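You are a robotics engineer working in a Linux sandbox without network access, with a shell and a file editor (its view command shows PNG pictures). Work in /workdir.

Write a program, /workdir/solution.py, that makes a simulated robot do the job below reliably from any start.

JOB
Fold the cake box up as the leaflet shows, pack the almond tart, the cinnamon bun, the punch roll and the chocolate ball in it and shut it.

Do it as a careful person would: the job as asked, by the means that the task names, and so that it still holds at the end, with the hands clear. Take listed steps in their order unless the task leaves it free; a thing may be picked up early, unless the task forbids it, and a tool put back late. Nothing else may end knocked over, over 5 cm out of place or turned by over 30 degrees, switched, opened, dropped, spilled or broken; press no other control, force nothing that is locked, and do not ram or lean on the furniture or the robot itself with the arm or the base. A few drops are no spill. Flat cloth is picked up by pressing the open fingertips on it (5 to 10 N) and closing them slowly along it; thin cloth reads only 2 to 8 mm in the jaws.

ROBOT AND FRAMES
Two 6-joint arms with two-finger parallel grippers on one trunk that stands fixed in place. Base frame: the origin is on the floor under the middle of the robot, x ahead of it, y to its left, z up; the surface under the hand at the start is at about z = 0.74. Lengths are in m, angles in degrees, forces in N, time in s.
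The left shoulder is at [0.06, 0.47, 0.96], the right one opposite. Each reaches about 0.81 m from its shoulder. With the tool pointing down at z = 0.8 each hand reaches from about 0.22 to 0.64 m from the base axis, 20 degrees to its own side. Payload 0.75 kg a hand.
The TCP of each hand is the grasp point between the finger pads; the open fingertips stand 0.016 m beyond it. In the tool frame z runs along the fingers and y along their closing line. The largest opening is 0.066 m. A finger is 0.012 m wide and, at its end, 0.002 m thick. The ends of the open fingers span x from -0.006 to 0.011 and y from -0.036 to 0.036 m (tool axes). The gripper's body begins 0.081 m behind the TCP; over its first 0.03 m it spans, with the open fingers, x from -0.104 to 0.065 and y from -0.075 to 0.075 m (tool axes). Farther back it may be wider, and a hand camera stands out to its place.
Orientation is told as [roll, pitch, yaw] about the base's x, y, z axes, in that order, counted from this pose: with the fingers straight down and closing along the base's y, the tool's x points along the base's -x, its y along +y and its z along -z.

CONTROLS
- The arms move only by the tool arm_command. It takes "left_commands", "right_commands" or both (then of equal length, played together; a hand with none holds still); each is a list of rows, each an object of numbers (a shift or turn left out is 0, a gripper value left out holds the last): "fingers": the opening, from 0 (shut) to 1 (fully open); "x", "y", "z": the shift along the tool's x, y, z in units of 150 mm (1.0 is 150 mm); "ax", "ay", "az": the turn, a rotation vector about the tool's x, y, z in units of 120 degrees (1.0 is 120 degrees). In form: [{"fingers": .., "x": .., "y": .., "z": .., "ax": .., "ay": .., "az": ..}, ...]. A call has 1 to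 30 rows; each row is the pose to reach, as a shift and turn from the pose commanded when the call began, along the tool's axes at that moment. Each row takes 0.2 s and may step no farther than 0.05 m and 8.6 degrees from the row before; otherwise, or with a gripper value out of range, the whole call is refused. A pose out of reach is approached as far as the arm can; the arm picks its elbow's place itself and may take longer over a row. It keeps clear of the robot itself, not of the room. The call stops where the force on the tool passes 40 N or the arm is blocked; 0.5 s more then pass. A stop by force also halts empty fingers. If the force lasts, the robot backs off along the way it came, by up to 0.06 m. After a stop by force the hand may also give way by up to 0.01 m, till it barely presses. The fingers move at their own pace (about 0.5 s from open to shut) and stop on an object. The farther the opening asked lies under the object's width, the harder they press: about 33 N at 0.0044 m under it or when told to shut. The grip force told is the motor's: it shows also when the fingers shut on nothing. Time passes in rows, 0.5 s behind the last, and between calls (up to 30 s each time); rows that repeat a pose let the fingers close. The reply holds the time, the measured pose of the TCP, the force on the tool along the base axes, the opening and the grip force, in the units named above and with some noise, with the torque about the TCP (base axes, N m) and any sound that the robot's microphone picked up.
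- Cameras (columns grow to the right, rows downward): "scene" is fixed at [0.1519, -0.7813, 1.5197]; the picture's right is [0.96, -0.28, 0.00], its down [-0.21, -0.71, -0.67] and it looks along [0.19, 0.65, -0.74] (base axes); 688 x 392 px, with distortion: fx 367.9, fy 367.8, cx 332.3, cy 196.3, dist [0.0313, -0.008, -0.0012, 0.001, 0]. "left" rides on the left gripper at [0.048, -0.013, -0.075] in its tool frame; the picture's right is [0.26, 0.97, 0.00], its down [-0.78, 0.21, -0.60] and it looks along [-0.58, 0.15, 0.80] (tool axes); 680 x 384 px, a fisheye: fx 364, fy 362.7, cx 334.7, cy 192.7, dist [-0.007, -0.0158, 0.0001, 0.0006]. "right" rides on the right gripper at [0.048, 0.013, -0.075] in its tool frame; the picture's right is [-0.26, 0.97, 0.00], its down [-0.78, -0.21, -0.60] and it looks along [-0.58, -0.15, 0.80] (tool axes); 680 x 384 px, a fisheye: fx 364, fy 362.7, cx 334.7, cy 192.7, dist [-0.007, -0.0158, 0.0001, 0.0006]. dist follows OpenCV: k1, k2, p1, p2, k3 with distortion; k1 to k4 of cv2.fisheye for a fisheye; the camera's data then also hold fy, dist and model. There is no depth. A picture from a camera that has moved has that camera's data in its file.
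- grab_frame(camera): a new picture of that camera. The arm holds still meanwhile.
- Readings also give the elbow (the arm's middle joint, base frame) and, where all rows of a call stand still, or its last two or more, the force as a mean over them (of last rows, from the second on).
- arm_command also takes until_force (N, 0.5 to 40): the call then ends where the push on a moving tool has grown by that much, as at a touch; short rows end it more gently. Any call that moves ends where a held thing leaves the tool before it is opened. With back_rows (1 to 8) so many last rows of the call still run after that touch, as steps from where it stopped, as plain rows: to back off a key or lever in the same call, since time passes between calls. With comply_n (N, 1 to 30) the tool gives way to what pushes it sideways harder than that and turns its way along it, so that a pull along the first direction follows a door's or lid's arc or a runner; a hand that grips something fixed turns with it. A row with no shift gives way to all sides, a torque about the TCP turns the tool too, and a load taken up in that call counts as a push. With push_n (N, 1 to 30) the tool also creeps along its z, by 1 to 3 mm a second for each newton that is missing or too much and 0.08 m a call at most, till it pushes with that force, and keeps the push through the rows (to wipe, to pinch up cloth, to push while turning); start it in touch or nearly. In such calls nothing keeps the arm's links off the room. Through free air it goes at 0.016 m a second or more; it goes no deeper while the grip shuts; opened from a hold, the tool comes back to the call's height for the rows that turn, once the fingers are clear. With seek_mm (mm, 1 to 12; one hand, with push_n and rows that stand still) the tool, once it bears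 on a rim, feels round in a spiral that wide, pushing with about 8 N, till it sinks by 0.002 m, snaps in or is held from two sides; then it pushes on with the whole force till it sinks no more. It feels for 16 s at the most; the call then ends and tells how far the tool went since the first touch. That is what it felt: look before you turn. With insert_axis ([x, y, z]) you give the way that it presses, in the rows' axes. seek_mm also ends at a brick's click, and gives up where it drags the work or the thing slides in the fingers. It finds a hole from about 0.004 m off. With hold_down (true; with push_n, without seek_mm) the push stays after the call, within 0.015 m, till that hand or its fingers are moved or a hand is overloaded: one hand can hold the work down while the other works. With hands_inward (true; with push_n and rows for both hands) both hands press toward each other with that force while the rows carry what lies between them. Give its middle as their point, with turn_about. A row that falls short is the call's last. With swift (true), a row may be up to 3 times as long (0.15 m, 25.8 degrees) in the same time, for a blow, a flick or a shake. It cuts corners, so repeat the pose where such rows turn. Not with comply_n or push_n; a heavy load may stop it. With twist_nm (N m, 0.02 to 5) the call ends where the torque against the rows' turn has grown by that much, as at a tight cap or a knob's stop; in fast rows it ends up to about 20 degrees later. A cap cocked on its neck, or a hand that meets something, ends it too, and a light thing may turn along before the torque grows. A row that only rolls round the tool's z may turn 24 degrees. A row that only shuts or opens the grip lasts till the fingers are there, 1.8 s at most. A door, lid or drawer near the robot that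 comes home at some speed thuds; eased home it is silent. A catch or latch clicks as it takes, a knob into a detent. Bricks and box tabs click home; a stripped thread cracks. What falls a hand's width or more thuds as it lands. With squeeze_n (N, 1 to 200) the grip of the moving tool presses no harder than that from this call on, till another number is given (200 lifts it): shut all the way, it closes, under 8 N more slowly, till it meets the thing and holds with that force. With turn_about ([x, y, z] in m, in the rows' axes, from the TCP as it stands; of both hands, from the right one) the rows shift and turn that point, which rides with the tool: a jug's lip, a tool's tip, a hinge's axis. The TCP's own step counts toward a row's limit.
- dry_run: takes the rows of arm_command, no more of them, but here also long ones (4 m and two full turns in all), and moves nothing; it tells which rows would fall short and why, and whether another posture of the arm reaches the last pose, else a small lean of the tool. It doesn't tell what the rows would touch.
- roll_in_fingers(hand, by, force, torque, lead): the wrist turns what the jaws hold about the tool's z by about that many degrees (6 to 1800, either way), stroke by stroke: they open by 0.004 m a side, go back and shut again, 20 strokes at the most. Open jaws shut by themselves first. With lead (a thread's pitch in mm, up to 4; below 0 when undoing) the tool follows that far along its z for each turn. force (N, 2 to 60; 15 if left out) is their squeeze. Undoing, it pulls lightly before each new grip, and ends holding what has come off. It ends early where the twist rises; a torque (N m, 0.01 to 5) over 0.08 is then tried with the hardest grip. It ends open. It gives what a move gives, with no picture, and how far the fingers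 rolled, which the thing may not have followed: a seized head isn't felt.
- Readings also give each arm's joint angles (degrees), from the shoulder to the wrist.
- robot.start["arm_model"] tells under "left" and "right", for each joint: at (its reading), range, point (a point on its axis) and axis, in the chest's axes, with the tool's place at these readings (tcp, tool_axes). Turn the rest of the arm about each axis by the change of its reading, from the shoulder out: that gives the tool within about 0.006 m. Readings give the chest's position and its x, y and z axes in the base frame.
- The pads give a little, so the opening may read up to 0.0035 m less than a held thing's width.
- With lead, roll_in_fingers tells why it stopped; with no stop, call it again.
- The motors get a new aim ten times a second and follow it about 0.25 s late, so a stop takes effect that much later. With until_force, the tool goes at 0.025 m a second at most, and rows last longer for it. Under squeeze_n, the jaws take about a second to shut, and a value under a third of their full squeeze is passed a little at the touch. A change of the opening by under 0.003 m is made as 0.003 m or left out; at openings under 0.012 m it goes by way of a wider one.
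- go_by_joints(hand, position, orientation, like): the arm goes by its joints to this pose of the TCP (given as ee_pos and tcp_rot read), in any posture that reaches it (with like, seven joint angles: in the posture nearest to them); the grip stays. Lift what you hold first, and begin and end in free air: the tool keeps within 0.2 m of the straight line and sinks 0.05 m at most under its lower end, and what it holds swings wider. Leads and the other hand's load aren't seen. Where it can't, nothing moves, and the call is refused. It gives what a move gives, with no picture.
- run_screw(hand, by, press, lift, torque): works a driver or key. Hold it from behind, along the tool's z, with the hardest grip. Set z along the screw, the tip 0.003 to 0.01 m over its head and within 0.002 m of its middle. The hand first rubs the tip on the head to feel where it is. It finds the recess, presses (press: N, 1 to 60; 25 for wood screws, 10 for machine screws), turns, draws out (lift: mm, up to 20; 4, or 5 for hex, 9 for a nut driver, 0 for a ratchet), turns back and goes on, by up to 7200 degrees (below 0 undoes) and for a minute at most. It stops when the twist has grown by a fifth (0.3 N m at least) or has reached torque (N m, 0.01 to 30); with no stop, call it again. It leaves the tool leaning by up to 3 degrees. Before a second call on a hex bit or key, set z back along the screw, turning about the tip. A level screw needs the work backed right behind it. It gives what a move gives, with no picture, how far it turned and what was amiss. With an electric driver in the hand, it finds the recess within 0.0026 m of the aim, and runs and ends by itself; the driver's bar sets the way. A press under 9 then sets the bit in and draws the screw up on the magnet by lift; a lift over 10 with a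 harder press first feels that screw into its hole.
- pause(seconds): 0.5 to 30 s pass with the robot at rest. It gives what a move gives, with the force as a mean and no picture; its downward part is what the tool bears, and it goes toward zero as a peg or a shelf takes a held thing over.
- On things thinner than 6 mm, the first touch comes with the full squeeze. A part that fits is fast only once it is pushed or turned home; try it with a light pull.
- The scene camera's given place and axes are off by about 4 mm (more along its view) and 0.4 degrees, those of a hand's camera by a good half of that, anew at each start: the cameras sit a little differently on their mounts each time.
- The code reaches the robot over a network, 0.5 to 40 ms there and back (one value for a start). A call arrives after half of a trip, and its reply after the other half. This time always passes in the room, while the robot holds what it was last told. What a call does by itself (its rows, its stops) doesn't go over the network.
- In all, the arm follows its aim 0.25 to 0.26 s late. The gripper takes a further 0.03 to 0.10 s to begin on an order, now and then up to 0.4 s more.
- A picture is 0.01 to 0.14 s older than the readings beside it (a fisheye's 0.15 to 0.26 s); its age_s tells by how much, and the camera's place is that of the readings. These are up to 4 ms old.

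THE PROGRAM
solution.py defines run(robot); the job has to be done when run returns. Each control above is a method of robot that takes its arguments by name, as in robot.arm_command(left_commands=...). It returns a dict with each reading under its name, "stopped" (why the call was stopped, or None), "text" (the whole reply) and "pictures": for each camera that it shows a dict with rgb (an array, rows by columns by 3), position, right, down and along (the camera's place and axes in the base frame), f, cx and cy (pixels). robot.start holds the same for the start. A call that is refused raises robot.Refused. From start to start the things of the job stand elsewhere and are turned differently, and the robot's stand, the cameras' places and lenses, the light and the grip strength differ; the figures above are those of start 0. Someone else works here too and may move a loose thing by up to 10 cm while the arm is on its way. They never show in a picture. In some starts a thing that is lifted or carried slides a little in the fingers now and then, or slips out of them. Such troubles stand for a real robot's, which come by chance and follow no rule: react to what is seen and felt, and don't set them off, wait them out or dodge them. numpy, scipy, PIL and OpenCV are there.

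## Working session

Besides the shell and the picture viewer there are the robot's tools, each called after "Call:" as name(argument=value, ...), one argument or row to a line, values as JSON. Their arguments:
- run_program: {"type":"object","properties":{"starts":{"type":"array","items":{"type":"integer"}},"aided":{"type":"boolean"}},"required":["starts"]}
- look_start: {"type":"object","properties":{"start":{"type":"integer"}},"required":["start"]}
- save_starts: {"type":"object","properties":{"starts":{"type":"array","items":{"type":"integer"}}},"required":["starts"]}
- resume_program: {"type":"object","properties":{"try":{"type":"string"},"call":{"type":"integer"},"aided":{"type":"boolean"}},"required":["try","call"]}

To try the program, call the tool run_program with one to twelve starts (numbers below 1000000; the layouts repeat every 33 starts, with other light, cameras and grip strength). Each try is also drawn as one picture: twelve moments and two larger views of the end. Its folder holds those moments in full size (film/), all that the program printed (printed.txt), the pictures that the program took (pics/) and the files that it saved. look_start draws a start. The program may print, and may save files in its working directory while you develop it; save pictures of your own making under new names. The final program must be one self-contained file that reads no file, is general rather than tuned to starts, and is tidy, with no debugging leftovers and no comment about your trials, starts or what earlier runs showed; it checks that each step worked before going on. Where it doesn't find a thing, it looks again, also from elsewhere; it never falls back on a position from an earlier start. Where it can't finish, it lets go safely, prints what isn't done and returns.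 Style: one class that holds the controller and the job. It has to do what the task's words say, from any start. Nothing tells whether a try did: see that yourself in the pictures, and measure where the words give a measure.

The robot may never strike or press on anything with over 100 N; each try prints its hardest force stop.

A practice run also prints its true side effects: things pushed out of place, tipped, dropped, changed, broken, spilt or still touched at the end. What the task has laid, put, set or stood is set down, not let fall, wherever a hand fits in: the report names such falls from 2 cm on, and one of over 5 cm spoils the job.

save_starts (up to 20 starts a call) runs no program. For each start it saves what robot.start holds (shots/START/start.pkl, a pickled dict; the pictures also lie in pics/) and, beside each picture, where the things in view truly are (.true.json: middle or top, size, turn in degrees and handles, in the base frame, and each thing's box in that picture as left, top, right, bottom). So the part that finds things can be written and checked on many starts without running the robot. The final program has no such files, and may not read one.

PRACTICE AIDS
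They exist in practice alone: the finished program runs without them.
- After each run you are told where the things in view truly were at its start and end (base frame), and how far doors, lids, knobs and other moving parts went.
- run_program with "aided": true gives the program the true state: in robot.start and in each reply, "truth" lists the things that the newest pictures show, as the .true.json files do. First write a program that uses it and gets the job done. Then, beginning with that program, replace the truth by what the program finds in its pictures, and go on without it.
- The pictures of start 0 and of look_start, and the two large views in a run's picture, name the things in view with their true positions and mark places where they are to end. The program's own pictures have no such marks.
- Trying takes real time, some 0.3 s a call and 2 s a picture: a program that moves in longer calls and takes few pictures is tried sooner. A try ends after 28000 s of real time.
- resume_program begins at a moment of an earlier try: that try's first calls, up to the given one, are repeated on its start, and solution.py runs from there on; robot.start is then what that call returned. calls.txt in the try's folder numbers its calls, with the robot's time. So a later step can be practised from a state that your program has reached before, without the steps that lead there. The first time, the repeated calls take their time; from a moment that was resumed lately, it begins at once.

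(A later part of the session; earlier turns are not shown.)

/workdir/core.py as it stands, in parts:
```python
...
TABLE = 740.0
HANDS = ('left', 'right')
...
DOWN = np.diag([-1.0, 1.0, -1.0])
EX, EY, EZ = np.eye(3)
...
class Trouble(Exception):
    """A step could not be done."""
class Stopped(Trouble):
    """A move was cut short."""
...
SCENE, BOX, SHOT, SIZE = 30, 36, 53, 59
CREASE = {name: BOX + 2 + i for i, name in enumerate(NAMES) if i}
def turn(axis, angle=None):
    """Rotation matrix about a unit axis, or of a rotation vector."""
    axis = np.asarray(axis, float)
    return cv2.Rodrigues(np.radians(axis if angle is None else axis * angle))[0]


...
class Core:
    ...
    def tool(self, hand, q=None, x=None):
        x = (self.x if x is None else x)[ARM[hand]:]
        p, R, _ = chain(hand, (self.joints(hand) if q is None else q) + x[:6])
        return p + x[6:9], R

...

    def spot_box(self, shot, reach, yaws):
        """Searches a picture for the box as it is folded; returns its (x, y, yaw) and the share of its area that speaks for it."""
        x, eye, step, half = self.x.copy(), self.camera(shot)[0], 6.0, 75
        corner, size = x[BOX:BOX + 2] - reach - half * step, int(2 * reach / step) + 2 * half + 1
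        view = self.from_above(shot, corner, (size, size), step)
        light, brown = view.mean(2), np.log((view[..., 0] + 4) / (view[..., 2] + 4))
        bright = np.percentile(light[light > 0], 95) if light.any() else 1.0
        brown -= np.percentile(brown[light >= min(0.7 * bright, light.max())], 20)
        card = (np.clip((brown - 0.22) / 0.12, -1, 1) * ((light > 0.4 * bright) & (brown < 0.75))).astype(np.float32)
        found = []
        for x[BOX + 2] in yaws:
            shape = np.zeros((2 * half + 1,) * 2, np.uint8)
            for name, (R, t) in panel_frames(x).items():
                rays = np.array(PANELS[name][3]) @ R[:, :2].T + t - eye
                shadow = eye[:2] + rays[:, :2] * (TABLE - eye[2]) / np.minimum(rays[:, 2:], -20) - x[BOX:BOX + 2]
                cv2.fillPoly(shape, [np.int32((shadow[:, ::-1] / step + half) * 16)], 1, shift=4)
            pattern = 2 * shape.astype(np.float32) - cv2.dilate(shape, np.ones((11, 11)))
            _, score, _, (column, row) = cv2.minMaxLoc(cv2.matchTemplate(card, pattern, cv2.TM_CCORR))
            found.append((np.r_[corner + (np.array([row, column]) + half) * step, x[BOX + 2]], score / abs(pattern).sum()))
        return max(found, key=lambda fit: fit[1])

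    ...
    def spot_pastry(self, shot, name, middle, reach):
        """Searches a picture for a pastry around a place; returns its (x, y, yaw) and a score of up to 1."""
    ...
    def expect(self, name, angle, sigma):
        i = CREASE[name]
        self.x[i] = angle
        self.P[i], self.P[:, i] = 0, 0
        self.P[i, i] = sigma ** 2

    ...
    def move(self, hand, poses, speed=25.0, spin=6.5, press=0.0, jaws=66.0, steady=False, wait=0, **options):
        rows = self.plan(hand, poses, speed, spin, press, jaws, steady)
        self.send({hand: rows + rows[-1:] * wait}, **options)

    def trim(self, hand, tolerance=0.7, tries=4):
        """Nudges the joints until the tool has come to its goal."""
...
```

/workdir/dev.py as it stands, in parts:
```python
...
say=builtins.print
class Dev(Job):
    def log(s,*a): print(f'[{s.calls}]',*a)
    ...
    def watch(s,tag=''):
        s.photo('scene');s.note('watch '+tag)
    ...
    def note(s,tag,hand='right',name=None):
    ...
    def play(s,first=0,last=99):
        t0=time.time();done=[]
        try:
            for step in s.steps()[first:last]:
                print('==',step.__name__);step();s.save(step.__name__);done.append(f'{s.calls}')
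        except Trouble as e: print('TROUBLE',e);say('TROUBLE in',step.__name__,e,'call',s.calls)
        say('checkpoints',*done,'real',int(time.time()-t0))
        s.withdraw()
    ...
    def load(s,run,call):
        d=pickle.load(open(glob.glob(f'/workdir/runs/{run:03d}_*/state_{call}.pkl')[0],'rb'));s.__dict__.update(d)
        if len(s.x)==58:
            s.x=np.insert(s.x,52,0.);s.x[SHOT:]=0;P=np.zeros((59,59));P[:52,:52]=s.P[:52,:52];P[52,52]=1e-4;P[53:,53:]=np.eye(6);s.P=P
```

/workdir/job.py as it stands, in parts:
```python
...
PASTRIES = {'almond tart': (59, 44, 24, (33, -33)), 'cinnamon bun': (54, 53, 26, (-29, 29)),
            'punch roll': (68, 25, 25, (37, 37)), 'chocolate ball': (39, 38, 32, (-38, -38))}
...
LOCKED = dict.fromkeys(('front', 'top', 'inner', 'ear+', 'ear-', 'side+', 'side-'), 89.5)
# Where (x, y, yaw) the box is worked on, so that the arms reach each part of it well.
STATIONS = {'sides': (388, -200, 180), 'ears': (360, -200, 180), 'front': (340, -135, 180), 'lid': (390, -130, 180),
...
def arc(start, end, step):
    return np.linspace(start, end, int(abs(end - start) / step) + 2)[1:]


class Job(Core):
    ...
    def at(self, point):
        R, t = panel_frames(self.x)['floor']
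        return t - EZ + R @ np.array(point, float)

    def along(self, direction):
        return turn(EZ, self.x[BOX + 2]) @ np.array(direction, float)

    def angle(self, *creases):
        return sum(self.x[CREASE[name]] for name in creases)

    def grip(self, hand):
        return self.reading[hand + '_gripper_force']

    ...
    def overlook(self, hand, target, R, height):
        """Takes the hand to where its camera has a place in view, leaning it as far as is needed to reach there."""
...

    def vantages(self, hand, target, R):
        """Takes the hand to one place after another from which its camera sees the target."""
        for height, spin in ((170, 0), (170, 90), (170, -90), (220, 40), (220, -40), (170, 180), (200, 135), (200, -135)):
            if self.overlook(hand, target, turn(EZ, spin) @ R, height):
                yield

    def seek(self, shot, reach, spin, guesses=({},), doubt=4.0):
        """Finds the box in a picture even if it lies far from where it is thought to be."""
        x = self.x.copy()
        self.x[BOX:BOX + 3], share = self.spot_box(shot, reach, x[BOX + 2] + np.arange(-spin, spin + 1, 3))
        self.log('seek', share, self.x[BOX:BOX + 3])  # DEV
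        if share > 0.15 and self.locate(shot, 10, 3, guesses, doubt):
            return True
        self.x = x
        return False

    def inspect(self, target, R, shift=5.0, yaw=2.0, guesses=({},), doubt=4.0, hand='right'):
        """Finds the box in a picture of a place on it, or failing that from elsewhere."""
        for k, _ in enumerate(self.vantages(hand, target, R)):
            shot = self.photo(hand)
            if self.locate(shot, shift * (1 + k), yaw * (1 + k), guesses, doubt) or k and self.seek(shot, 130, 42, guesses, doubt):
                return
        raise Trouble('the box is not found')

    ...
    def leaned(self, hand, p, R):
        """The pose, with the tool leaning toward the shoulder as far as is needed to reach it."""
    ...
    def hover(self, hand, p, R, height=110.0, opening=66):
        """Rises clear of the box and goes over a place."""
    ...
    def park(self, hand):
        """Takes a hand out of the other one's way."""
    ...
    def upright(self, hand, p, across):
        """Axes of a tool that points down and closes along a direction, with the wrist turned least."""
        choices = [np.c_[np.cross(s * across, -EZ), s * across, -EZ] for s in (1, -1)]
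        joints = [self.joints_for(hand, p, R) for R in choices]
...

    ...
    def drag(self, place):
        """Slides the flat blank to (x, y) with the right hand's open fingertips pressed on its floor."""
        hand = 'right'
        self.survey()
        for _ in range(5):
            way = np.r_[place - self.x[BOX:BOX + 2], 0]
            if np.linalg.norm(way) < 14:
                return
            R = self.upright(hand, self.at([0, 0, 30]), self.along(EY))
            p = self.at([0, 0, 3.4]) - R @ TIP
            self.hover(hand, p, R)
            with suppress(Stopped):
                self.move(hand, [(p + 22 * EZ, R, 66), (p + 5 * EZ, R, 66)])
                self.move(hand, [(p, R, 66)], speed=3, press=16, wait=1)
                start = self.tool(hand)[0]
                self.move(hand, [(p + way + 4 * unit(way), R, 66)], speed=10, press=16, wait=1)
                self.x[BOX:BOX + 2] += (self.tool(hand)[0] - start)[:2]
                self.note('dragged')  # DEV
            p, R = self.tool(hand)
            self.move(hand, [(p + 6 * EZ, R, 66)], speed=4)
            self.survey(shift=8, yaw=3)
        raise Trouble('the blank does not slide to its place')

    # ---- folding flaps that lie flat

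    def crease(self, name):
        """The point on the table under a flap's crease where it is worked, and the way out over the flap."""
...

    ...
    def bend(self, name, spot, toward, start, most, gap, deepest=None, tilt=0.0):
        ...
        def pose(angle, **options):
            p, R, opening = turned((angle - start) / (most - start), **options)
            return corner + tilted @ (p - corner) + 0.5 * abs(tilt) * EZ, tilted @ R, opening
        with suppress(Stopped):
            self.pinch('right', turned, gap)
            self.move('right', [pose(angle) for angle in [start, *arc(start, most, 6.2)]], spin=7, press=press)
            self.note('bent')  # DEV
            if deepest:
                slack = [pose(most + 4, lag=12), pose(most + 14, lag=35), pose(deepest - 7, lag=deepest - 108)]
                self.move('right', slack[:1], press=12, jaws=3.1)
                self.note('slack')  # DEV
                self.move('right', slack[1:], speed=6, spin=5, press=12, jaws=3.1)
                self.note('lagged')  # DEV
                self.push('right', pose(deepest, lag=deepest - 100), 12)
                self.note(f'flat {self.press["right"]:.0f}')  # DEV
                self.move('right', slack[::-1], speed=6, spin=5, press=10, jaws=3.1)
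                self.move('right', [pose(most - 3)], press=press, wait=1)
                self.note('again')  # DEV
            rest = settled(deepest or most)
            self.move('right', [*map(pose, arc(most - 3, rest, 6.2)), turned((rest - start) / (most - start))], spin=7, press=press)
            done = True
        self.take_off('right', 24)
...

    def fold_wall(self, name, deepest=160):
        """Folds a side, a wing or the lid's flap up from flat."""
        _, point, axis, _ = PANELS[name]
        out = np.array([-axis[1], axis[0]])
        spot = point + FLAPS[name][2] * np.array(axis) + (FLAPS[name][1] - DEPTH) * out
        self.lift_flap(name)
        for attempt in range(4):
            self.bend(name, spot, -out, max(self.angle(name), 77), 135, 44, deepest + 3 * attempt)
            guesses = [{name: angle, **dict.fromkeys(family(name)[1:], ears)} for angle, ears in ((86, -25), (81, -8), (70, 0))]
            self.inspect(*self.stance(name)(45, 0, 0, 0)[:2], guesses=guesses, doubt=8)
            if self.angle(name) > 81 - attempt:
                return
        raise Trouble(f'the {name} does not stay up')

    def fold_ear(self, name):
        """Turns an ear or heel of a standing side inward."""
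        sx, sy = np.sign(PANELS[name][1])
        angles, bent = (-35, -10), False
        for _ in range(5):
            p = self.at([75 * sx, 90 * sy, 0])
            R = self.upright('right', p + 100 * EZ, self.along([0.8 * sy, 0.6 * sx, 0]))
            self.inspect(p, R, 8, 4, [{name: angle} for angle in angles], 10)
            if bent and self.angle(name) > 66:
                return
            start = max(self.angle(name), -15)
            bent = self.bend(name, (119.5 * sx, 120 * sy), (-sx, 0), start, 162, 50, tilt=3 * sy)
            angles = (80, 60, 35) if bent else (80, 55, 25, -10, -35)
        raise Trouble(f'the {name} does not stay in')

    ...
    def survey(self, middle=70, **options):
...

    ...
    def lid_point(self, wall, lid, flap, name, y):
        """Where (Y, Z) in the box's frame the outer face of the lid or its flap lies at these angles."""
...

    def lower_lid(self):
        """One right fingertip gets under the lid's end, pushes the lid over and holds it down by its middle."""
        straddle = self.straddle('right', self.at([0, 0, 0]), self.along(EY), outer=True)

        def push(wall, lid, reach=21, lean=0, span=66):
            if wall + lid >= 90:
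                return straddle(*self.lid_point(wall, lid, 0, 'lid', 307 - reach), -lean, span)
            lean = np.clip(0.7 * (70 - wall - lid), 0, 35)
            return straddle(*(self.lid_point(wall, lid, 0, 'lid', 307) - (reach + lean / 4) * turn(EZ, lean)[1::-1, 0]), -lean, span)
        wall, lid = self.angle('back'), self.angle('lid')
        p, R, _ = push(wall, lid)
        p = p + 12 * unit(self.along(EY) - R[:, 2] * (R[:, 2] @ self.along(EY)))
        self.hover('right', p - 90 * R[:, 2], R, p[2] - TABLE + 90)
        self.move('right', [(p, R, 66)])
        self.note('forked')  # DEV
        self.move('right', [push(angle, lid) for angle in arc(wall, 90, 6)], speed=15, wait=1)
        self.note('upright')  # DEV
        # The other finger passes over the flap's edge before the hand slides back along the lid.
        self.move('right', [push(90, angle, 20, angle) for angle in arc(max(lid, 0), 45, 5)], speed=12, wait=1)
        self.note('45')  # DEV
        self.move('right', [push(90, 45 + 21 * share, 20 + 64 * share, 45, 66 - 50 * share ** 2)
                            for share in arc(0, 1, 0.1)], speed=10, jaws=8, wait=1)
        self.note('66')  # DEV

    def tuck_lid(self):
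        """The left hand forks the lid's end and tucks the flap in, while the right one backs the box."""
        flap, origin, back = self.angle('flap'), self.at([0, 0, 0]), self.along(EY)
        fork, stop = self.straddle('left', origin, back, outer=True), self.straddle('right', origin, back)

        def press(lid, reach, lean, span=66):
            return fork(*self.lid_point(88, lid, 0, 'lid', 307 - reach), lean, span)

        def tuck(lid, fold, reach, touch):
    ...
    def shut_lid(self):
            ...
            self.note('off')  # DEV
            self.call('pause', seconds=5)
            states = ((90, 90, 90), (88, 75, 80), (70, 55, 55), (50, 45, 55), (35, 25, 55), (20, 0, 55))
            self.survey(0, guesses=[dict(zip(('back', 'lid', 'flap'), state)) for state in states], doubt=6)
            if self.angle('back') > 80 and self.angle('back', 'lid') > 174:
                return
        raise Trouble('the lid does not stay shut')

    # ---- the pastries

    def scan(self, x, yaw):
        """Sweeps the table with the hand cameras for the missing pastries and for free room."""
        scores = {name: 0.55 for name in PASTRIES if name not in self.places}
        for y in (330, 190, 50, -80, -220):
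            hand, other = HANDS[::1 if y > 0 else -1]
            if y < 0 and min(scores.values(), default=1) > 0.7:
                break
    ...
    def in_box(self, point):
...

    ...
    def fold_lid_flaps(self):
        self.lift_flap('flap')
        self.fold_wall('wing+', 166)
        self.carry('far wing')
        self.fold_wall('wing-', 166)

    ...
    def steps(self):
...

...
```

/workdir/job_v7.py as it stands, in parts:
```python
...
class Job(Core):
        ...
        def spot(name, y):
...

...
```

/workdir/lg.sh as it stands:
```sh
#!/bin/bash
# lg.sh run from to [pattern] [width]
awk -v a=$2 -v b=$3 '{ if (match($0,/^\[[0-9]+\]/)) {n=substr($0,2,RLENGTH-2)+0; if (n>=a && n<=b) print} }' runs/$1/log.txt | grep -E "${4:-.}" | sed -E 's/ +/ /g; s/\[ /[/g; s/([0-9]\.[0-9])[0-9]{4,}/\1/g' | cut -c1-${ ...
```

```bash
cd /workdir && cp job.py job_v11.py && cp core.py core_v11.py && python3 - <<'E'
import re
s=open('job.py').read()
def rep(a,b,n=1):
    global s
    assert s.count(a)>=1,a
    if n==1: assert s.count(a)==1,(a,s.count(a))
    s=s.replace(a,b)
rep('''    def vantages(self, hand, target, R):
        """Takes the hand to one place after another from which its camera sees the target."""
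        for height, spin in ((170, 0), (170, 90), (170, -90), (220, 40), (220, -40), (170, 180), (200, 135), (200, -135)):
            if self.overlook(hand, target, turn(EZ, spin) @ R, height):
                yield
''','''    def vantages(self, hand, target, R, height=170):
        """Takes the hand to one place after another from which its camera sees the target."""
        for higher, spin in ((0, 0), (0, 90), (0, -90), (50, 40), (50, -40), (0, 180), (30, 135), (30, -135)):
            if self.overlook(hand, target, turn(EZ, spin) @ R, height + higher):
                yield
''')
rep('''        x = self.x.copy()
        self.x[BOX:BOX + 3], share = self.spot_box(shot, reach, x[BOX + 2] + np.arange(-spin, spin + 1, 3))
''','''        x = self.x.copy()
        spots = [self.spot_box(shot, reach, x[BOX + 2] + np.arange(-spin, spin + 1, 3), guess) for guess in guesses]
        self.x[BOX:BOX + 3], share = max(spots, key=lambda spot: spot[1])
''')
rep('''guesses=({},), doubt=4.0, hand='right'):
        """Finds the box in a picture of a place on it, or failing that from elsewhere."""
        for k, _ in enumerate(self.vantages(hand, target, R)):''','''guesses=({},), doubt=4.0, hand='right', height=170):
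        """Finds the box in a picture of a place on it, or failing that from elsewhere; returns the picture."""
        for k, _ in enumerate(self.vantages(hand, target, R, height)):''')
rep('''self.seek(shot, 130, 42, guesses, doubt):
                return
''','''self.seek(shot, 130, 42, guesses, doubt):
                return shot
''')
rep('''pose(deepest - 7, lag=deepest - 108)]''','''pose(deepest - 7, lag=lag - 8)]''')
rep('''                slack = [pose(most + 4''','''                lag = deepest - np.interp(deepest, (165, 175), (100, 90))
                slack = [pose(most + 4''')
rep("pose(deepest, lag=deepest - 100)","pose(deepest, lag=lag)")
rep('''    def fold_wall(self, name, deepest=160):
        """Folds a side, a wing or the lid's flap up from flat."""''','''    def fold_wall(self, name, deepest=160, least=81):
        """Folds a side or a wing up from flat, so that it stands at the least angle or more."""''')
rep("135, 44, deepest + 3 * attempt)","135, 44, min(deepest + 3 * attempt, 180))")
rep("if self.angle(name) > 81 - attempt:","if self.angle(name) > least - attempt:")
rep("self.fold_wall('wing+', 166)","self.fold_wall('wing+', 176, 87)")
rep("self.fold_wall('wing-', 166)","self.fold_wall('wing-', 176, 87)")
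rep('"""Turns an ear or heel of a standing side inward."""','"""Turns an ear of a standing side inward."""')
a=s.index("    def tuck_lid(self):");b=s.index("    # ---- the pastries")
s=s[:a]+'''    def on_lid(self, lid, reach, lean, span):
        """The left hand's pose with one fingertip on the lid, `reach` from its end, and the other toward the flap."""
        straddle = self.straddle('left', self.at([0, 0, 0]), self.along(EY), outer=True)
        return straddle(*self.lid_point(87, lid, 0, 'lid', 307 - reach), lean, span)

    def take_lid(self, lid):
        """The left hand comes down on the lid's end, with one fingertip on each side of the flap's crease."""
        p, R, span = self.on_lid(lid - 6, 20, 12, 46)
        self.hover('left', p - 30 * self.along(EY), R, p[2] - TABLE + 40, span)
        self.move('left', [self.on_lid(angle, 20, 12, span) for angle in (lid - 6, *arc(lid - 6, 72, 6))], speed=12, wait=1)
        self.note('taken', 'left')  # DEV

    def back_box(self):
        """One right fingertip holds the back wall upright."""
        pose = self.straddle('right', self.at([0, 0, 0]), self.along(EY))
        behind = 105 + 52 * np.cos(np.radians(self.angle('back')))
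        self.move('right', [pose(behind, 75, -45, 16), pose(behind, 38, -45, 16)])
        self.move('right', [pose(88, 38, -45, 16)], speed=6, wait=1)
        self.trim('right', 1.5, 2)
        self.note('backed')  # DEV

    def tuck_flap(self, most):
        """The left fingers fold the flap under the lid by this much, put it in behind the front and press the lid home."""
        def pose(lid, fold, reach, touch):
            across = self.lid_point(87, lid, 0, 'lid', 307 - reach) - self.lid_point(87, lid, fold, 'flap', 307 + touch)
            return self.on_lid(lid, reach, np.degrees(np.arctan2(across[1], across[0])), np.linalg.norm(across))
        for share in arc(0, 1, 0.26):
            self.move('left', [pose(72, 53 + share * (most - 53), 20 + 24 * share, 32 - 5 * share)], speed=4, spin=4, jaws=3.1, wait=1)
            self.note('tucking', 'left')  # DEV
            if self.grip('left') > 10:
                raise Stopped('the flap does not fold')
        self.trim('left')
        self.note('tucked', 'left')  # DEV
        entered = pose(80, most - 2, 44, 26)
        self.move('left', [entered], speed=3, wait=1)
        self.note(f'entered {self.tool("left")[0][2] - entered[0][2]:.1f}', 'left')  # DEV
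        if self.tool('left')[0][2] > entered[0][2] + 4:
            raise Stopped('the flap stands on the front')
        self.move('left', [self.on_lid(82, 36, 12, 66)], speed=4, spin=4, jaws=7, wait=1)
        self.note('freed', 'left')  # DEV
        for lid, force in ((88, 2), (91, 4)):
            self.move('left', [self.on_lid(lid, 31, 5, 66)], speed=5, spin=4, press=force, wait=1)
            self.note(f'home {lid}', 'left')  # DEV

    def leave_lid(self, hand):
        """Draws a hand away along its fingers, slowly at first since the lid may follow."""
        p, R = self.tool(hand)
        if p[2] < TABLE + 240:
            with suppress(Stopped):
                for way, speed in ((60, 10), (120, 25)):
                    self.move(hand, [(*self.leaned(hand, p - way * R[:, 2], R), None)], speed=speed)

    def lid_is_shut(self, hand, height):
        """Finds how the lid stands; it is shut if it lies level with the flap in and hides the pastries."""
        states = ((88, 92, 88), (87, 74, 55), (87, 74, 25), (85, 58, 55), (85, 58, 25), (55, 55, 45), (35, 15, 45), (20, 0, 45))
        p = self.at([0, -40, 0])
        shot = self.inspect(p, self.upright(hand, p + 100 * EZ, self.along(EY)), doubt=6, hand=hand, height=height,
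                            guesses=[dict(zip(('back', 'lid', 'flap'), state)) for state in states])
        shown = max(self.spot_pastry(shot, name, self.at([*PASTRIES[name][3], 0]), 15)[1] for name in PASTRIES)
        self.log('shown', shown)  # DEV
        return self.angle('back') > 82 and self.angle('back', 'lid') > 175 and self.angle('flap') > 75 and shown < 0.45

'''+s[b:]
rep('''        self.note('66')  # DEV
''','''        self.note('66')  # DEV
        self.expect('back', 90, 2)
        self.take_lid(66)
        p, R = self.tool('right')
        self.move('right', [(p + 15 * EZ, R, None)])
''')
rep('"""One right fingertip gets under the lid\'s end, pushes the lid over and holds it down by its middle."""','"""One right fingertip gets under the lid\'s end, pushes the lid over and hands it to the left."""')
rep('''        self.survey()
        self.shut_lid()
''','''        self.survey()
        for _ in range(3):
            with suppress(Stopped):
                if self.angle('back', 'lid') < 100:
                    self.lower_lid()
                self.back_box()
                for most in (108, 112, 116, None):
                    self.leave_lid('left')
                    if self.lid_is_shut('left', 220) or not most:
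                        break
                    with suppress(Stopped):
                        self.take_lid(self.angle('back', 'lid') - 87)
                        self.tuck_flap(most)
            for hand in HANDS:
                self.leave_lid(hand)
                self.park(hand)
            self.call('pause', seconds=10)
            if self.lid_is_shut('right', 280):
                return
        raise Trouble('the lid does not stay shut')
''')
open('job.py','w').write(s)
c=open('core.py').read()
c=c.replace('''    def spot_box(self, shot, reach, yaws):''','''    def spot_box(self, shot, reach, yaws, guess):''')
c=c.replace('''        corner, size = x[BOX:BOX + 2] - reach - half * step, int(2 * reach / step) + 2 * half + 1
        view =''','''        x[[CREASE[name] for name in guess]] = list(guess.values())
        corner, size = x[BOX:BOX + 2] - reach - half * step, int(2 * reach / step) + 2 * half + 1
        view =''')
open('core.py','w').write(c)
d=open('dev.py').read()
d=d.replace("glob.glob(f'/workdir/runs/{run:03d}_*/state_{call}.pkl')[0]","f'/workdir/runs/{run}/state_{call}.pkl'")
open('dev.py','w').write(d)
E
cat > solution.py <<'E'
import sys;sys.path.insert(0,'/workdir')
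from dev import *
def run(robot):
    s=Dev(robot);s.resume()
E
cat >> dev.py <<'E'
    def resume(s,last=99):
        """Finds the checkpoint whose readings match the resumed moment and plays on from there."""
        st=s.robot.start;best=None
        key=lambda r:np.r_[r['time']/20,r['left_ee_pos'],r['right_ee_pos'],np.array(r['left_tcp_rot'])/100]
        start=os.getcwd().split('_start')[-1].split('_')[0]
        for f in glob.glob(f'/workdir/runs/*_start{start}/log.txt'):
            if int(f.split('/')[-2][:3])<77: continue
            for l in open(f):
                if l.startswith('checkpoint'):
                    _,tag,call,_,t=l.split()
                    if abs(float(t)-st['time'])<25:
                        run=f.split('/')[-2];r=pickle.load(open(f'/workdir/runs/{run}/state_{call}.pkl','rb'))['reading'];d=np.abs(key(r)-key(st))[1:].sum()
                        if best is None or d<best[0]: best=(d,run,int(call),tag)
        say('resuming',best);s.load(best[1],best[2]);s.reading=st
        first=[f.__name__ for f in s.steps()].index(best[3])+1
        s.play(first,first+last)
E
python3 -c "import dev"; ls runs | tail -22 | tr '\n' ' '; tail -3 runs/078_start11/calls.txt; grep -n "^ *1058" runs/078_start11/calls.txt; df -h /workdir | tail -1; du -sh runs
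```

```text
073_start10 074_start10 075_start10 076_start10 077_start0 077_start1 077_start4 077_start5 077_start6 077_start9 078_start11 078_start12 078_start13 078_start14 078_start15 078_start16 078_start17 078_start18 078_start19 078_start20 078_start7 078_start8 1113 1466.2 s pause
1114 1466.2 s grab_frame
1115 1470.6 s go_by_joints
1058:1058 1376.4 s grab_frame
/dev/vda        252G  5.5G   76G   7% /
4.0G	runs
```

Call:
resume_program(
  try="078_start11",
  call=1058,
  aided=true,
)

```text
start 11: the program ran to its end; ended at 1526 s after 91 calls; force stops 0; side effects: none; picture: runs/079_start11/film.png
truly, at the start (base frame, m): cake box middle [0.41, -0.125, 0.741], turned 150.0 degrees; almond tart middle [0.327, 0.252, 0.752], turned -177.0 degrees; cake box inside top [0.41, -0.126, 0.742], turned 150.0 degrees; cinnamon bun middle [0.459, 0.226, 0.753], turned 52.0 degrees; punch roll middle [0.539, 0.141, 0.752], turned -144.0 degrees; chocolate ball middle [0.449, 0.059, 0.758], turned 77.0 degrees; cake box right side middle [0.315, -0.071, 0.741], turned to 0.0 degrees (shut 90.0, open 0.0); cake box back wall middle [0.354, -0.223, 0.741], turned to -0.0 degrees (shut 90.0, open 0.0); cake box left side middle [0.505, -0.18, 0.741], turned to -0.0 degrees (shut 90.0, open 0.0); cake box front wall middle [0.466, -0.027, 0.741], turned to -0.0 degrees (shut 90.0, open 0.0); cake box right back ear middle [0.26, -0.169, 0.741], turned to 0.0 degrees (shut 90.0, open 0.0); cake box wall top middle [0.481, -0.002, 0.741], turned to -0.0 degrees (shut 90.0, open 0.0); cake box right front ear middle [0.372, 0.028, 0.741], turned to -0.0 degrees (shut 90.0, open 0.0); cake box left back ear middle [0.449, -0.277, 0.741],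 turned to 0.0 degrees (shut 90.0, open 0.0); cake box left front ear middle [0.562, -0.08, 0.741], turned to -0.0 degrees (shut 90.0, open 0.0); cake box inner wall middle [0.494, 0.022, 0.741], turned to 0.0 degrees (shut 90.0, open 0.0)
truly, at the end (base frame, m): cake box middle [0.354, 0.042, 0.741], turned 180.0 degrees; almond tart middle [0.319, 0.076, 0.754], turned -134.0 degrees; cake box inside top [0.354, 0.041, 0.742], turned 180.0 degrees; cinnamon bun middle [0.379, 0.018, 0.755], turned 45.0 degrees; punch roll middle [0.313, 0.01, 0.755], turned 135.0 degrees; chocolate ball middle [0.39, 0.079, 0.758], turned 61.0 degrees; cake box lid flap middle [0.353, -0.067, 0.959], turned to 55.2 degrees (shut 90.0, open 0.0); cake box wall top middle [0.354, 0.127, 0.793], turned to 85.0 degrees (shut 90.0, open 0.0); cake box lid middle [0.353, -0.083, 0.863], turned to 41.1 degrees (shut 90.0, open 0.0); cake box front wall middle [0.354, 0.129, 0.767], turned to 89.5 degrees (shut 90.0, open 0.0); cake box inner wall middle [0.354, 0.124, 0.768], turned to 94.2 degrees (shut 90.0, open 0.0); cake box right lid wing middle [0.273, -0.062, 0.867], turned to 88.0 degrees (shut 90.0, open 0.0); cake box left lid wing middle [0.434, -0.062, 0.867], turned to 87.8 degrees (shut 90.0, open 0.0); cake box back wall middle [0.353, -0.063, 0.76], turned to 47.3 degrees (shut 90.0, open 0.0); cake box right side middle [0.27, 0.042, 0.767], turned to 89.8 degrees (shut 90.0, open 0.0); cake box right back ear middle [0.298, -0.041, 0.767], turned to 93.3 degrees (shut 90.0, open 0.0)
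truly, parts that move: cake box right side turns from 90 (shut) to 0 (open) degrees: 0 at the start, 0 to 154 on the way, 89.8 at the end; cake box back wall turns from 90 (shut) to 0 (open) degrees: -0 at the start, -3.1 to 90.5 on the way, 47.3 at the end; cake box left side turns from 90 (shut) to 0 (open) degrees: -0 at the start, -0 to 156 on the way, 89.1 at the end; cake box front wall turns from 90 (shut) to 0 (open) degrees: -0 at the start, -0.1 to 90.5 on the way, 89.5 at the end; cake box right back ear turns from 90 (shut) to 0 (open) degrees: 0 at the start, -28.9 to 172 on the way, 93.3 at the end; cake box wall top turns from 90 (shut) to 0 (open) degrees: -0 at the start, -2.8 to 89.9 on the way, 85 at the end; cake box right front ear turns from 90 (shut) to 0 (open) degrees: -0 at the start, -28.6 to 159.3 on the way, 89.6 at the end; cake box left back ear turns from 90 (shut) to 0 (open) degrees: 0 at the start, -36.2 to 172 on the way, 93.4 at the end
resuming (np.float64(0.0006000000000000033), '078_start11', 1058, 'pack_pastries')
TROUBLE in shut_box a place is out of reach call 1149
checkpoints real 225
```

```bash
cd /workdir && cat > ll.sh <<'E'
#!/bin/bash
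./lg.sh $1 ${2:-0} ${3:-9999} "${4:-.}" 500 | sed -E 's/ (front|top|inner|side[+-]|ear[+-]|heel[+-]) [0-9]+//g' | cut -c1-${5:-230}
E
chmod +x ll.sh; ./ll.sh 079_start11
```

```text
[1062] see right 0.93 box [359.6 15.6 180.6] err [4.8 -1.4 -0.1] {'inner': (90, 94)} 
[1064] forked: tips [-4. 237.3 73.2] [-4.2 291.1 35.6] op 65.7 g 0.1 F [5. 1. 3.] | box [354.7 17.1 180.5] 0 back 20 lid -2 flap 40 wing+ 85 wing- 88
[1065] upright: tips [-5.9 37. 199.1] [-5.2 103. 199. ] op 66.0 g 0.6 F [6. 10. -3.] | box [354.8 17. 180.7] 0 back 82 lid 6 flap 40 wing+ 85 wing- 88
[1066] 45: tips [-4.7 -60.7 204.1] [-4.8 -13.9 157.7] op 66.0 g 0.5 F [-1. -0. 3.] | box [354.8 17.1 180.5] 0 lid 44 flap 40 wing+ 87 wing- 88
[1067] 66: tips [-4.5 1.3 99.6] [-4.6 12.4 88.4] op 15.8 g 0.0 F [-1. -2. 3.] | box [354.8 17.7 180.7] 0 back 90 lid 66 flap 40 wing+ 88 wing- 88
[1070] taken: tips [-3.6 -89.5 96.5] [-3.5 -44.6 106. ] op 45.9 g 0.0 F [-0. 3. 3.] | box [355. 17.7 180.7] 0 back 90 lid 72 flap 41 wing+ 88 wing- 88
[1075] backed: tips [-4.8 91.3 37.7] [-4.7 102.5 26.5] op 15.8 g 0.1 F [-6. -2. -6.] | box [354.6 18.3 180.3] 0 back 90 lid 72 flap 43
[1081] see left 0.94 box [357.4 40.9 180.6] err [4.2 0.6 0. ] {'back': (61, 63), 'lid': (43, 42), 'flap': (42, 43)} [108.0, 64.0, 60.0, -97.2, -112.3, 216.4, 112.8, 118.8]
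[1081] shown 0.9
[1084] taken: tips [-2.6 -91.7 96.1] [-2.8 -46.8 105.6] op 45.9 g 0.0 F [-1. 1. 3.] | box [353.4 41.1 180.3] 0 back 62 lid 44 wing- 88
[1085] tucking: tips [-2.4 -88.5 90.7] [-2.5 -41.3 103.7] op 49.0 g 0.0 F [-6. 7. -2.] | box [353.4 41.1 180.3] 0 back 62 lid 44 wing- 88
[1086] tucking: tips [-2.6 -82.3 87.8] [-3. -35.5 102.5] op 49.0 g 0.1 F [-1. 2. 2.] | box [353.4 41.1 180.3] 0 back 62 lid 44 wing- 88
[1087] tucking: tips [-4.9 -75.7 87.4] [-5.2 -31.9 101.2] op 45.9 g 0.1 F [5. -7. -0.] | box [353.4 41.1 180.3] 0 back 62 lid 44 wing- 88
[1088] tucking: tips [-3.9 -70.2 86.6] [-4.2 -25.9 98.8] op 45.9 g 0.1 F [5. -7. 0.] | box [353.4 41.2 180.4] 0 back 62 lid 44
[1092] tucked: tips [-2.4 -68.9 85.1] [-2.9 -24.6 97.3] op 45.9 g 0.1 F [-4. 5. -2.] | box [353.4 41.2 180.4] 0 back 62 lid 44
[1093] entered -0.5: tips [-3.9 -72.9 64.4] [-3.9 -30.3 81.4] op 45.9 g 0.1 F [-1. 2. 4.] | box [353.4 41.2 180.4] 0 back 62 lid 44
[1094] freed: tips [-4. -104.3 65.1] [-4.4 -40.1 79. ] op 65.7 g 0.1 F [5. -6. 1.] | box [353.4 41.2 180.4] 0 back 62 lid 44
[1095] home 88: tips [-4.4 -113.4 59.2] [-4.9 -47.9 64.7] op 65.7 g 0.0 F [4. -7. 1.] | box [353.4 41.2 180.4] 0 back 62 lid 44
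[1096] home 91: tips [-4. -114.4 51.2] [-4.3 -48.9 56.5] op 65.7 g 0.1 F [-1. 1. 2.] | box [353.4 41.2 180.4] 0 back 62 lid 44
[1101] see left 0.85 box [357.5 42.3 180.4] err [4.1 0.7 0. ] {'back': (59, 62), 'lid': (46, 44), 'flap': (53, 54)} [84.0, 78.0, -30.0, -85.2, -122.3, 138.8, 86.8, 88.8]
[1101] shown 0.9
[1104] taken: tips [-3.6 -92.8 98. ] [-3.6 -47.9 107.5] op 45.9 g 0.0 F [-1. 2. 3.] | box [353.6 41.8 180.3] 0 back 60 lid 44 wing- 88
[1105] tucking: tips [-2.9 -88.5 91.3] [-2.8 -41.7 104.6] op 48.7 g 0.1 F [-5. 6. -3.] | box [353.6 41.9 180.3] 0 back 60 lid 44 wing- 88
[1106] tucking: tips [-3.1 -82.2 86.6] [-3.2 -35.9 101.8] op 48.7 g 0.1 F [-0. 2. 3.] | box [353.6 41.9 180.3] 0 back 60 lid 44 wing- 88
[1107] tucking: tips [-4.7 -74.6 85.1] [-5.2 -31.1 99.7] op 45.9 g 0.1 F [5. -6. 1.] | box [353.6 41.8 180.3] 0 back 60 lid 44
[1108] tucking: tips [-4.5 -68. 86.2] [-4.6 -26.9 98.1] op 42.8 g 0.1 F [5. -7. 1.] | box [353.6 41.8 180.3] 0 back 60 lid 44
[1112] tucked: tips [-3.7 -67.8 86.9] [-3.9 -26.7 98.8] op 42.8 g 0.1 F [-7. 6. -2.] | box [353.6 41.8 180.3] 0 back 60 lid 44
[1113] entered -0.3: tips [-3.6 -70. 65. ] [-3.6 -30.5 81.3] op 42.8 g 0.1 F [1. 1. 2.] | box [353.6 41.8 180.3] 0 back 60 lid 44
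[1114] freed: tips [-4.6 -104.8 65.8] [-4.7 -40.5 79.4] op 65.7 g 0.1 F [5. -7. 0.] | box [353.6 41.8 180.3] 0 back 60 lid 44
[1115] home 88: tips [-3.5 -113. 59.5] [-3.6 -47.5 65.1] op 65.7 g 0.2 F [5. -7. 1.] | box [353.6 41.8 180.3] 0 back 60 lid 44
[1116] home 91: tips [-2.7 -114.3 51.8] [-2.8 -48.9 57.4] op 65.7 g 0.0 F [-1. 2. 3.] | box [353.6 41.8 180.3] 0 back 60 lid 44
[1121] see left 0.87 box [358. 43.9 180.1] err [4.4 1.7 -0.1] {'back': (57, 60), 'lid': (47, 44), 'flap': (53, 54)} [92.0, 86.0, -26.0, -71.1, -125.1, 125.2, 94.4, 96.4]
[1121] shown 0.9
[1124] taken: tips [-3.3 -94.1 96.5] [-3.2 -49.1 106. ] op 45.9 g 0.2 F [-1. 1. 3.] | box [354. 42.1 180. ] 0 back 60 lid 44 wing- 88
[1125] tucking: tips [-3.4 -89.8 91.1] [-3.6 -43.1 105. ] op 48.7 g 0.0 F [-6. 6. -2.] | box [354. 42.1 180. ] 0 back 60 lid 44 wing- 88
[1126] tucking: tips [-3.3 -81.2 86.4] [-3.2 -37.8 101.3] op 45.9 g 0.0 F [-0. 3. 3.] | box [354. 42.1 180. ] 0 back 60 lid 44 wing- 88
[1127] tucking: tips [-4.8 -74.7 85.4] [-5.2 -31.4 100.8] op 45.9 g 0.1 F [2. -3. 2.] | box [353.9 42.1 180. ] 0 back 60 lid 44
[1128] tucking: tips [-4. -68.5 85.3] [-4.1 -28.5 97.3] op 41.8 g 0.1 F [3. -5. 2.] | box [353.9 42.1 180. ] 0 back 60 lid 44
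[1132] tucked: tips [-3.5 -66.7 86.9] [-3.3 -26.7 99.1] op 41.8 g 0.1 F [6. -5. 2.] | box [353.9 42.1 180. ] 0 back 60 lid 44
[1133] entered -0.1: tips [-4. -70.3 65.2] [-4. -31.8 81.6] op 41.8 g 0.0 F [-1. 1. 3.] | box [353.9 42.1 180. ] 0 back 60 lid 44
[1134] freed: tips [-4.3 -105.7 65.2] [-4.5 -41.4 79. ] op 65.7 g 0.1 F [6. -6. 1.] | box [353.9 42.1 180. ] 0 back 60 lid 44
[1135] home 88: tips [-3.8 -114.4 58.9] [-3.9 -48.9 64.5] op 65.7 g 0.0 F [5. -6. 1.] | box [353.9 42.1 180. ] 0 back 60 lid 44
[1136] home 91: tips [-3.1 -115.6 51.7] [-3.3 -50.2 57.1] op 65.7 g 0.2 F [-1. 2. 3.] | box [353.9 42.1 180. ] 0 back 60 lid 44
[1141] see left 0.80 box [358.4 44.9 179.9] err [4.5 2.4 -0.1] {'back': (53, 60), 'lid': (51, 44), 'flap': (52, 55)} [84.0, 82.0, -28.0, -77.6, -86.4, 112.3, 86.3, 88.3]
[1141] shown 0.9
```

```bash
cd /workdir && cat > ed.py <<'E'
class F:
    def __init__(s,name): s.name=name;s.t=open(name).read()
    def rep(s,a,b,n=1):
        assert s.t.count(a)==n,(a,s.t.count(a));s.t=s.t.replace(a,b);return s
    def between(s,a,b,new):
        i=s.t.index(a);j=s.t.index(b,i+1);s.t=s.t[:i]+new+s.t[j:];return s
    def save(s): open(s.name,'w').write(s.t)
E
python3 - <<'E'
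from ed import F
j=F('job.py')
j.between("    def back_box(self):","    def tuck_flap",'''    def front_box(self):
        """One left fingertip stands before the box, so that it cannot slide away from the right hand."""
        pose = self.straddle('left', self.at([0, 0, 0]), self.along(-EY))
        self.hover('left', *pose(160, 0, -55, 16)[:2], opening=16)
        self.move('left', [pose(120, 38, -55, 16), pose(91, 38, -55, 16)], speed=15)
        self.note('fronted', 'left')  # DEV

    def back_box(self):
        """One right fingertip pushes the back wall upright, and the other keeps the lid from rising."""
        pose = self.straddle('right', self.at([0, 0, 0]), self.along(EY), outer=True)
        behind = 105 + 52 * np.cos(np.radians(self.angle('back')))
        if self.in_box(self.tool('right')[0])[1] > 150:
            self.hover('right', *pose(behind + 60, 0, -65, 64)[:2], 130)
        self.move('right', [pose(behind + 10, 70, -65, 64), pose(behind, 37, -65, 64)])
        self.move('right', [pose(89, 37, -65, 64), pose(89, 37, -41, 64)], speed=6, spin=4, wait=1)
        self.trim('right', 1.5, 2)
        self.note('backed')  # DEV

''')
j.between("    def leave_lid(self","    def lid_is_shut",'''    def leave_lid(self, hand):
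        """Draws a hand away along its fingers, slowly since the lid may follow, and lifts it."""
        p, R = self.tool(hand)
        if p[2] < TABLE + 215:
            p = p - 70 * R[:, 2]
            with suppress(Stopped):
                self.move(hand, [(*self.leaned(hand, p, R), None)], speed=10)
                self.move(hand, [(*self.leaned(hand, np.r_[(p - 50 * R[:, 2])[:2], max(p[2], TABLE + 200)], R), None)])

''')
j.rep('''                if self.angle('back', 'lid') < 100:
                    self.lower_lid()
''','''                if self.angle('back', 'lid') < 70:
                    self.lower_lid()
                else:
                    self.front_box()
''')
j.save()
E
cat > solution.py <<'E'
import sys;sys.path.insert(0,'/workdir')
from dev import *
def run(robot):
    s=Dev(robot);s.resume()
    s.call('pause',seconds=30);s.call('pause',seconds=30);s.watch()
E
```

```text
(no output)
```

Call:
resume_program(
  try="078_start11",
  call=1058,
  aided=true,
)

```text
start 11: the program ran to its end; ended at 1522 s after 51 calls; force stops 0; side effects: none; picture: runs/080_start11/film.png
truly, at the start (base frame, m): cake box middle [0.41, -0.125, 0.741], turned 150.0 degrees; almond tart middle [0.327, 0.252, 0.752], turned -177.0 degrees; cake box inside top [0.41, -0.126, 0.742], turned 150.0 degrees; cinnamon bun middle [0.459, 0.226, 0.753], turned 52.0 degrees; punch roll middle [0.539, 0.141, 0.752], turned -144.0 degrees; chocolate ball middle [0.449, 0.059, 0.758], turned 77.0 degrees; cake box right side middle [0.315, -0.071, 0.741], turned to 0.0 degrees (shut 90.0, open 0.0); cake box back wall middle [0.354, -0.223, 0.741], turned to -0.0 degrees (shut 90.0, open 0.0); cake box left side middle [0.505, -0.18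, 0.741], turned to -0.0 degrees (shut 90.0, open 0.0); cake box front wall middle [0.466, -0.027, 0.741], turned to -0.0 degrees (shut 90.0, open 0.0); cake box right back ear middle [0.26, -0.169, 0.741], turned to 0.0 degrees (shut 90.0, open 0.0); cake box wall top middle [0.481, -0.002, 0.741], turned to -0.0 degrees (shut 90.0, open 0.0); cake box right front ear middle [0.372, 0.028, 0.741], turned to -0.0 degrees (shut 90.0, open 0.0); cake box left back ear middle [0.449, -0.277, 0.741], turned to 0.0 degrees (shut 90.0, open 0.0); cake box left front ear middle [0.562, -0.08, 0.741], turned to -0.0 degrees (shut 90.0, open 0.0); cake box inner wall middle [0.494, 0.022, 0.741], turned to 0.0 degrees (shut 90.0, open 0.0)
truly, at the end (base frame, m): cake box inside top [0.355, 0.019, 0.742], turned -179.0 degrees; cake box wall top middle [0.353, 0.106, 0.793], turned to 85.0 degrees (shut 90.0, open 0.0); cake box front wall middle [0.353, 0.108, 0.767], turned to 89.5 degrees (shut 90.0, open 0.0); cake box lid flap middle [0.354, 0.099, 0.774], turned to 88.2 degrees (shut 90.0, open 0.0); cake box inner wall middle [0.353, 0.103, 0.768], turned to 94.1 degrees (shut 90.0, open 0.0); cake box right back ear middle [0.3, -0.065, 0.767], turned to 89.5 degrees (shut 90.0, open 0.0); cake box back wall middle [0.356, -0.068, 0.767], turned to 87.6 degrees (shut 90.0, open 0.0); cake box lid middle [0.355, 0.015, 0.794], turned to 91.5 degrees (shut 90.0, open 0.0); cake box right lid wing middle [0.274, 0.018, 0.774], turned to 88.0 degrees (shut 90.0, open 0.0); cake box right side middle [0.271, 0.019, 0.767], turned to 89.8 degrees (shut 90.0, open 0.0)
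truly, parts that move: cake box right side turns from 90 (shut) to 0 (open) degrees: 0 at the start, 0 to 89.8 on the way, 89.8 at the end; cake box back wall turns from 90 (shut) to 0 (open) degrees: -0 at the start, -0 to 90.5 on the way, 87.6 at the end; cake box left side turns from 90 (shut) to 0 (open) degrees: -0 at the start, -0 to 89.1 on the way, 89.1 at the end; cake box front wall turns from 90 (shut) to 0 (open) degrees: -0 at the start, -0 to 89.5 on the way, 89.5 at the end; cake box right back ear turns from 90 (shut) to 0 (open) degrees: 0 at the start, 0 to 92.5 on the way, 89.5 at the end; cake box wall top turns from 90 (shut) to 0 (open) degrees: -0 at the start, -0 to 85.1 on the way, 85 at the end; cake box right front ear turns from 90 (shut) to 0 (open) degrees: -0 at the start, -0 to 89.6 on the way, 89.6 at the end; cake box left back ear turns from 90 (shut) to 0 (open) degrees: 0 at the start, 0 to 92.5 on the way, 89.5 at the end
resuming (np.float64(0.00020000000000003348), '078_start11', 1058, 'pack_pastries')
TROUBLE in shut_box a place is out of reach call 1106
checkpoints real 102
```

```bash
cd /workdir && ./ll.sh 080_start11 1067
```

```text
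[1067] 66: tips [-4. 1.4 100.4] [-4. 12.5 89.2] op 15.8 g 0.0 F [-1. -1. 4.] | box [354.8 17.9 180.7] 0 back 90 lid 66 flap 40 wing+ 88 wing- 88
[1070] taken: tips [-3.5 -89.7 95.4] [-3.4 -44.9 105.1] op 45.9 g 0.0 F [-1. 2. 2.] | box [354.9 17.9 180.7] 0 back 90 lid 73 flap 41 wing+ 88 wing- 88
[1075] backed: tips [-4.8 41.6 80.4] [-3.8 90. 38.2] op 64.2 g 0.0 F [5. 4. 3.] | box [355. 17.8 180.7] 0 back 90 lid 73 flap 41 wing- 88
[1081] see left 0.89 box [358.9 22.5 180.7] err [4.1 4.4 0. ] {'back': (83, 90), 'lid': (68, 61), 'flap': (42, 41)} [-108.0, 118.0, 74.8, 114.0, 66.8, -233.2, -121.1, -130.0]
[1081] shown 0.0
[1084] taken: tips [-3.7 -96.5 97.7] [-3.8 -51.6 107.3] op 45.9 g 0.1 F [0. 2. 4.] | box [355. 18. 180.7] 0 back 90 lid 71 flap 42 wing- 88
[1085] tucking: tips [-4.4 -94. 92.9] [-4.3 -46.7 105.9] op 49.0 g 0.0 F [-5. 7. -2.] | box [355. 18. 180.7] 0 back 90 lid 72 flap 51 wing- 88
[1086] tucking: tips [-4.4 -89.1 88. ] [-4.5 -42.3 102.4] op 49.0 g 0.4 F [-1. 1. 3.] | box [355. 18.2 180.7] 0 back 90 lid 73 flap 63 wing- 88
[1087] tucking: tips [-6.1 -83.5 85.7] [-6.4 -39.3 99.4] op 46.2 g 0.5 F [5. -8. 1.] | box [355. 18. 180.7] 0 back 89 lid 73 flap 77 wing- 88
[1088] tucking: tips [-5.6 -78. 84.9] [-6.1 -33.4 96.9] op 46.2 g 1.1 F [6. -9. 1.] | box [355.4 18.1 180.3] 0 back 88 lid 73 flap 89 wing- 88
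[1092] tucked: tips [-4.4 -72.2 85.9] [-3.7 -27.7 98.3] op 46.2 g 0.9 F [-7. 6. -3.] | box [354.1 19.6 181.3] 0 back 86 lid 74 flap 97 wing- 88
[1093] entered -0.5: tips [-4.6 -77.4 64.3] [-4.4 -34.5 81.4] op 46.2 g 1.0 F [-1. 1. 4.] | box [354.7 19.4 180.9] 0 back 87 lid 81 flap 93 wing- 88
[1094] freed: tips [-5.7 -104.3 67. ] [-5.3 -39.8 81. ] op 66.0 g 0.0 F [3. -3. 2.] | box [354.7 20.8 180.9] 0 back 87 lid 82 flap 93 wing- 88
[1095] home 88: tips [-4.8 -113.8 59.6] [-4.7 -48.1 65.7] op 66.0 g 0.0 F [5. -6. 3.] | box [354.7 20.7 180.9] 0 back 87 lid 88 flap 91 wing- 88
[1096] home 91: tips [-4.4 -115.1 51.9] [-4.4 -49.3 57.4] op 66.0 g 0.1 F [-1. 1. 4.] | box [354.7 20.6 180.9] 0 back 88 lid 92 flap 88 wing- 88
[1101] see left 0.82 box [359.6 19.3 180.8] err [4.9 -1.2 -0.1] {'back': (86, 88), 'lid': (92, 92), 'flap': (88, 88)} [82.0, 74.0, -30.0, -77.5, -128.4, -24.0, 80.8, 80.8]
[1101] shown 0.2
[1109] watch : tips [59.1 391. 242.8] [54.1 454.9 245.5] op 64.2 g 0.1 F [-6. -2. 2.] | box [354.7 20.5 180.9] 0 back 88 lid 92 flap 88 wing+ 88
```

```bash
cd /workdir && python3 - <<'E'
from ed import F
j=F('job.py')
j.between("    def lid_is_shut(self","        shown =",'''    def lid_is_shut(self, states):
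        """Finds from the front how the lid stands; it is shut if it lies level with the flap in and hides the pastries."""
        guesses = [dict(zip(('back', 'lid', 'flap'), state)) for state in states]
        shot = self.inspect(self.at([0, -70, 0]), turn(EZ, self.x[BOX + 2] + 90) @ DOWN, guesses=guesses, doubt=6, hand='left', height=250)
''')
j.rep("self.lid_is_shut('left', 220)","self.lid_is_shut(LID_DOWN)").rep("self.lid_is_shut('right', 280)","self.lid_is_shut(LID_DOWN + LID_UP)")
j.rep("# Where (x, y, yaw) the box","""# How the back wall, the lid and its flap may stand while the box is being shut.
LID_DOWN = [(88, 92, 88), (87, 76, 70), (87, 61, 55), (87, 61, 30)]
LID_UP = [(70, 50, 45), (55, 55, 45), (45, 40, 45), (35, 15, 45), (20, 0, 45)]
# Where (x, y, yaw) the box""")
j.save()
E
cat > solution.py <<'E'
import sys;sys.path.insert(0,'/workdir')
from dev import *
class T(Dev):
    n=0
    def tuck_flap(s,most):
        s.n+=1
        super().tuck_flap({1:86,2:70}.get(s.n,most))
def run(robot):
    s=T(robot);s.resume()
    s.call('pause',seconds=30);s.call('pause',seconds=30);s.watch()
E
```

```text
(no output)
```

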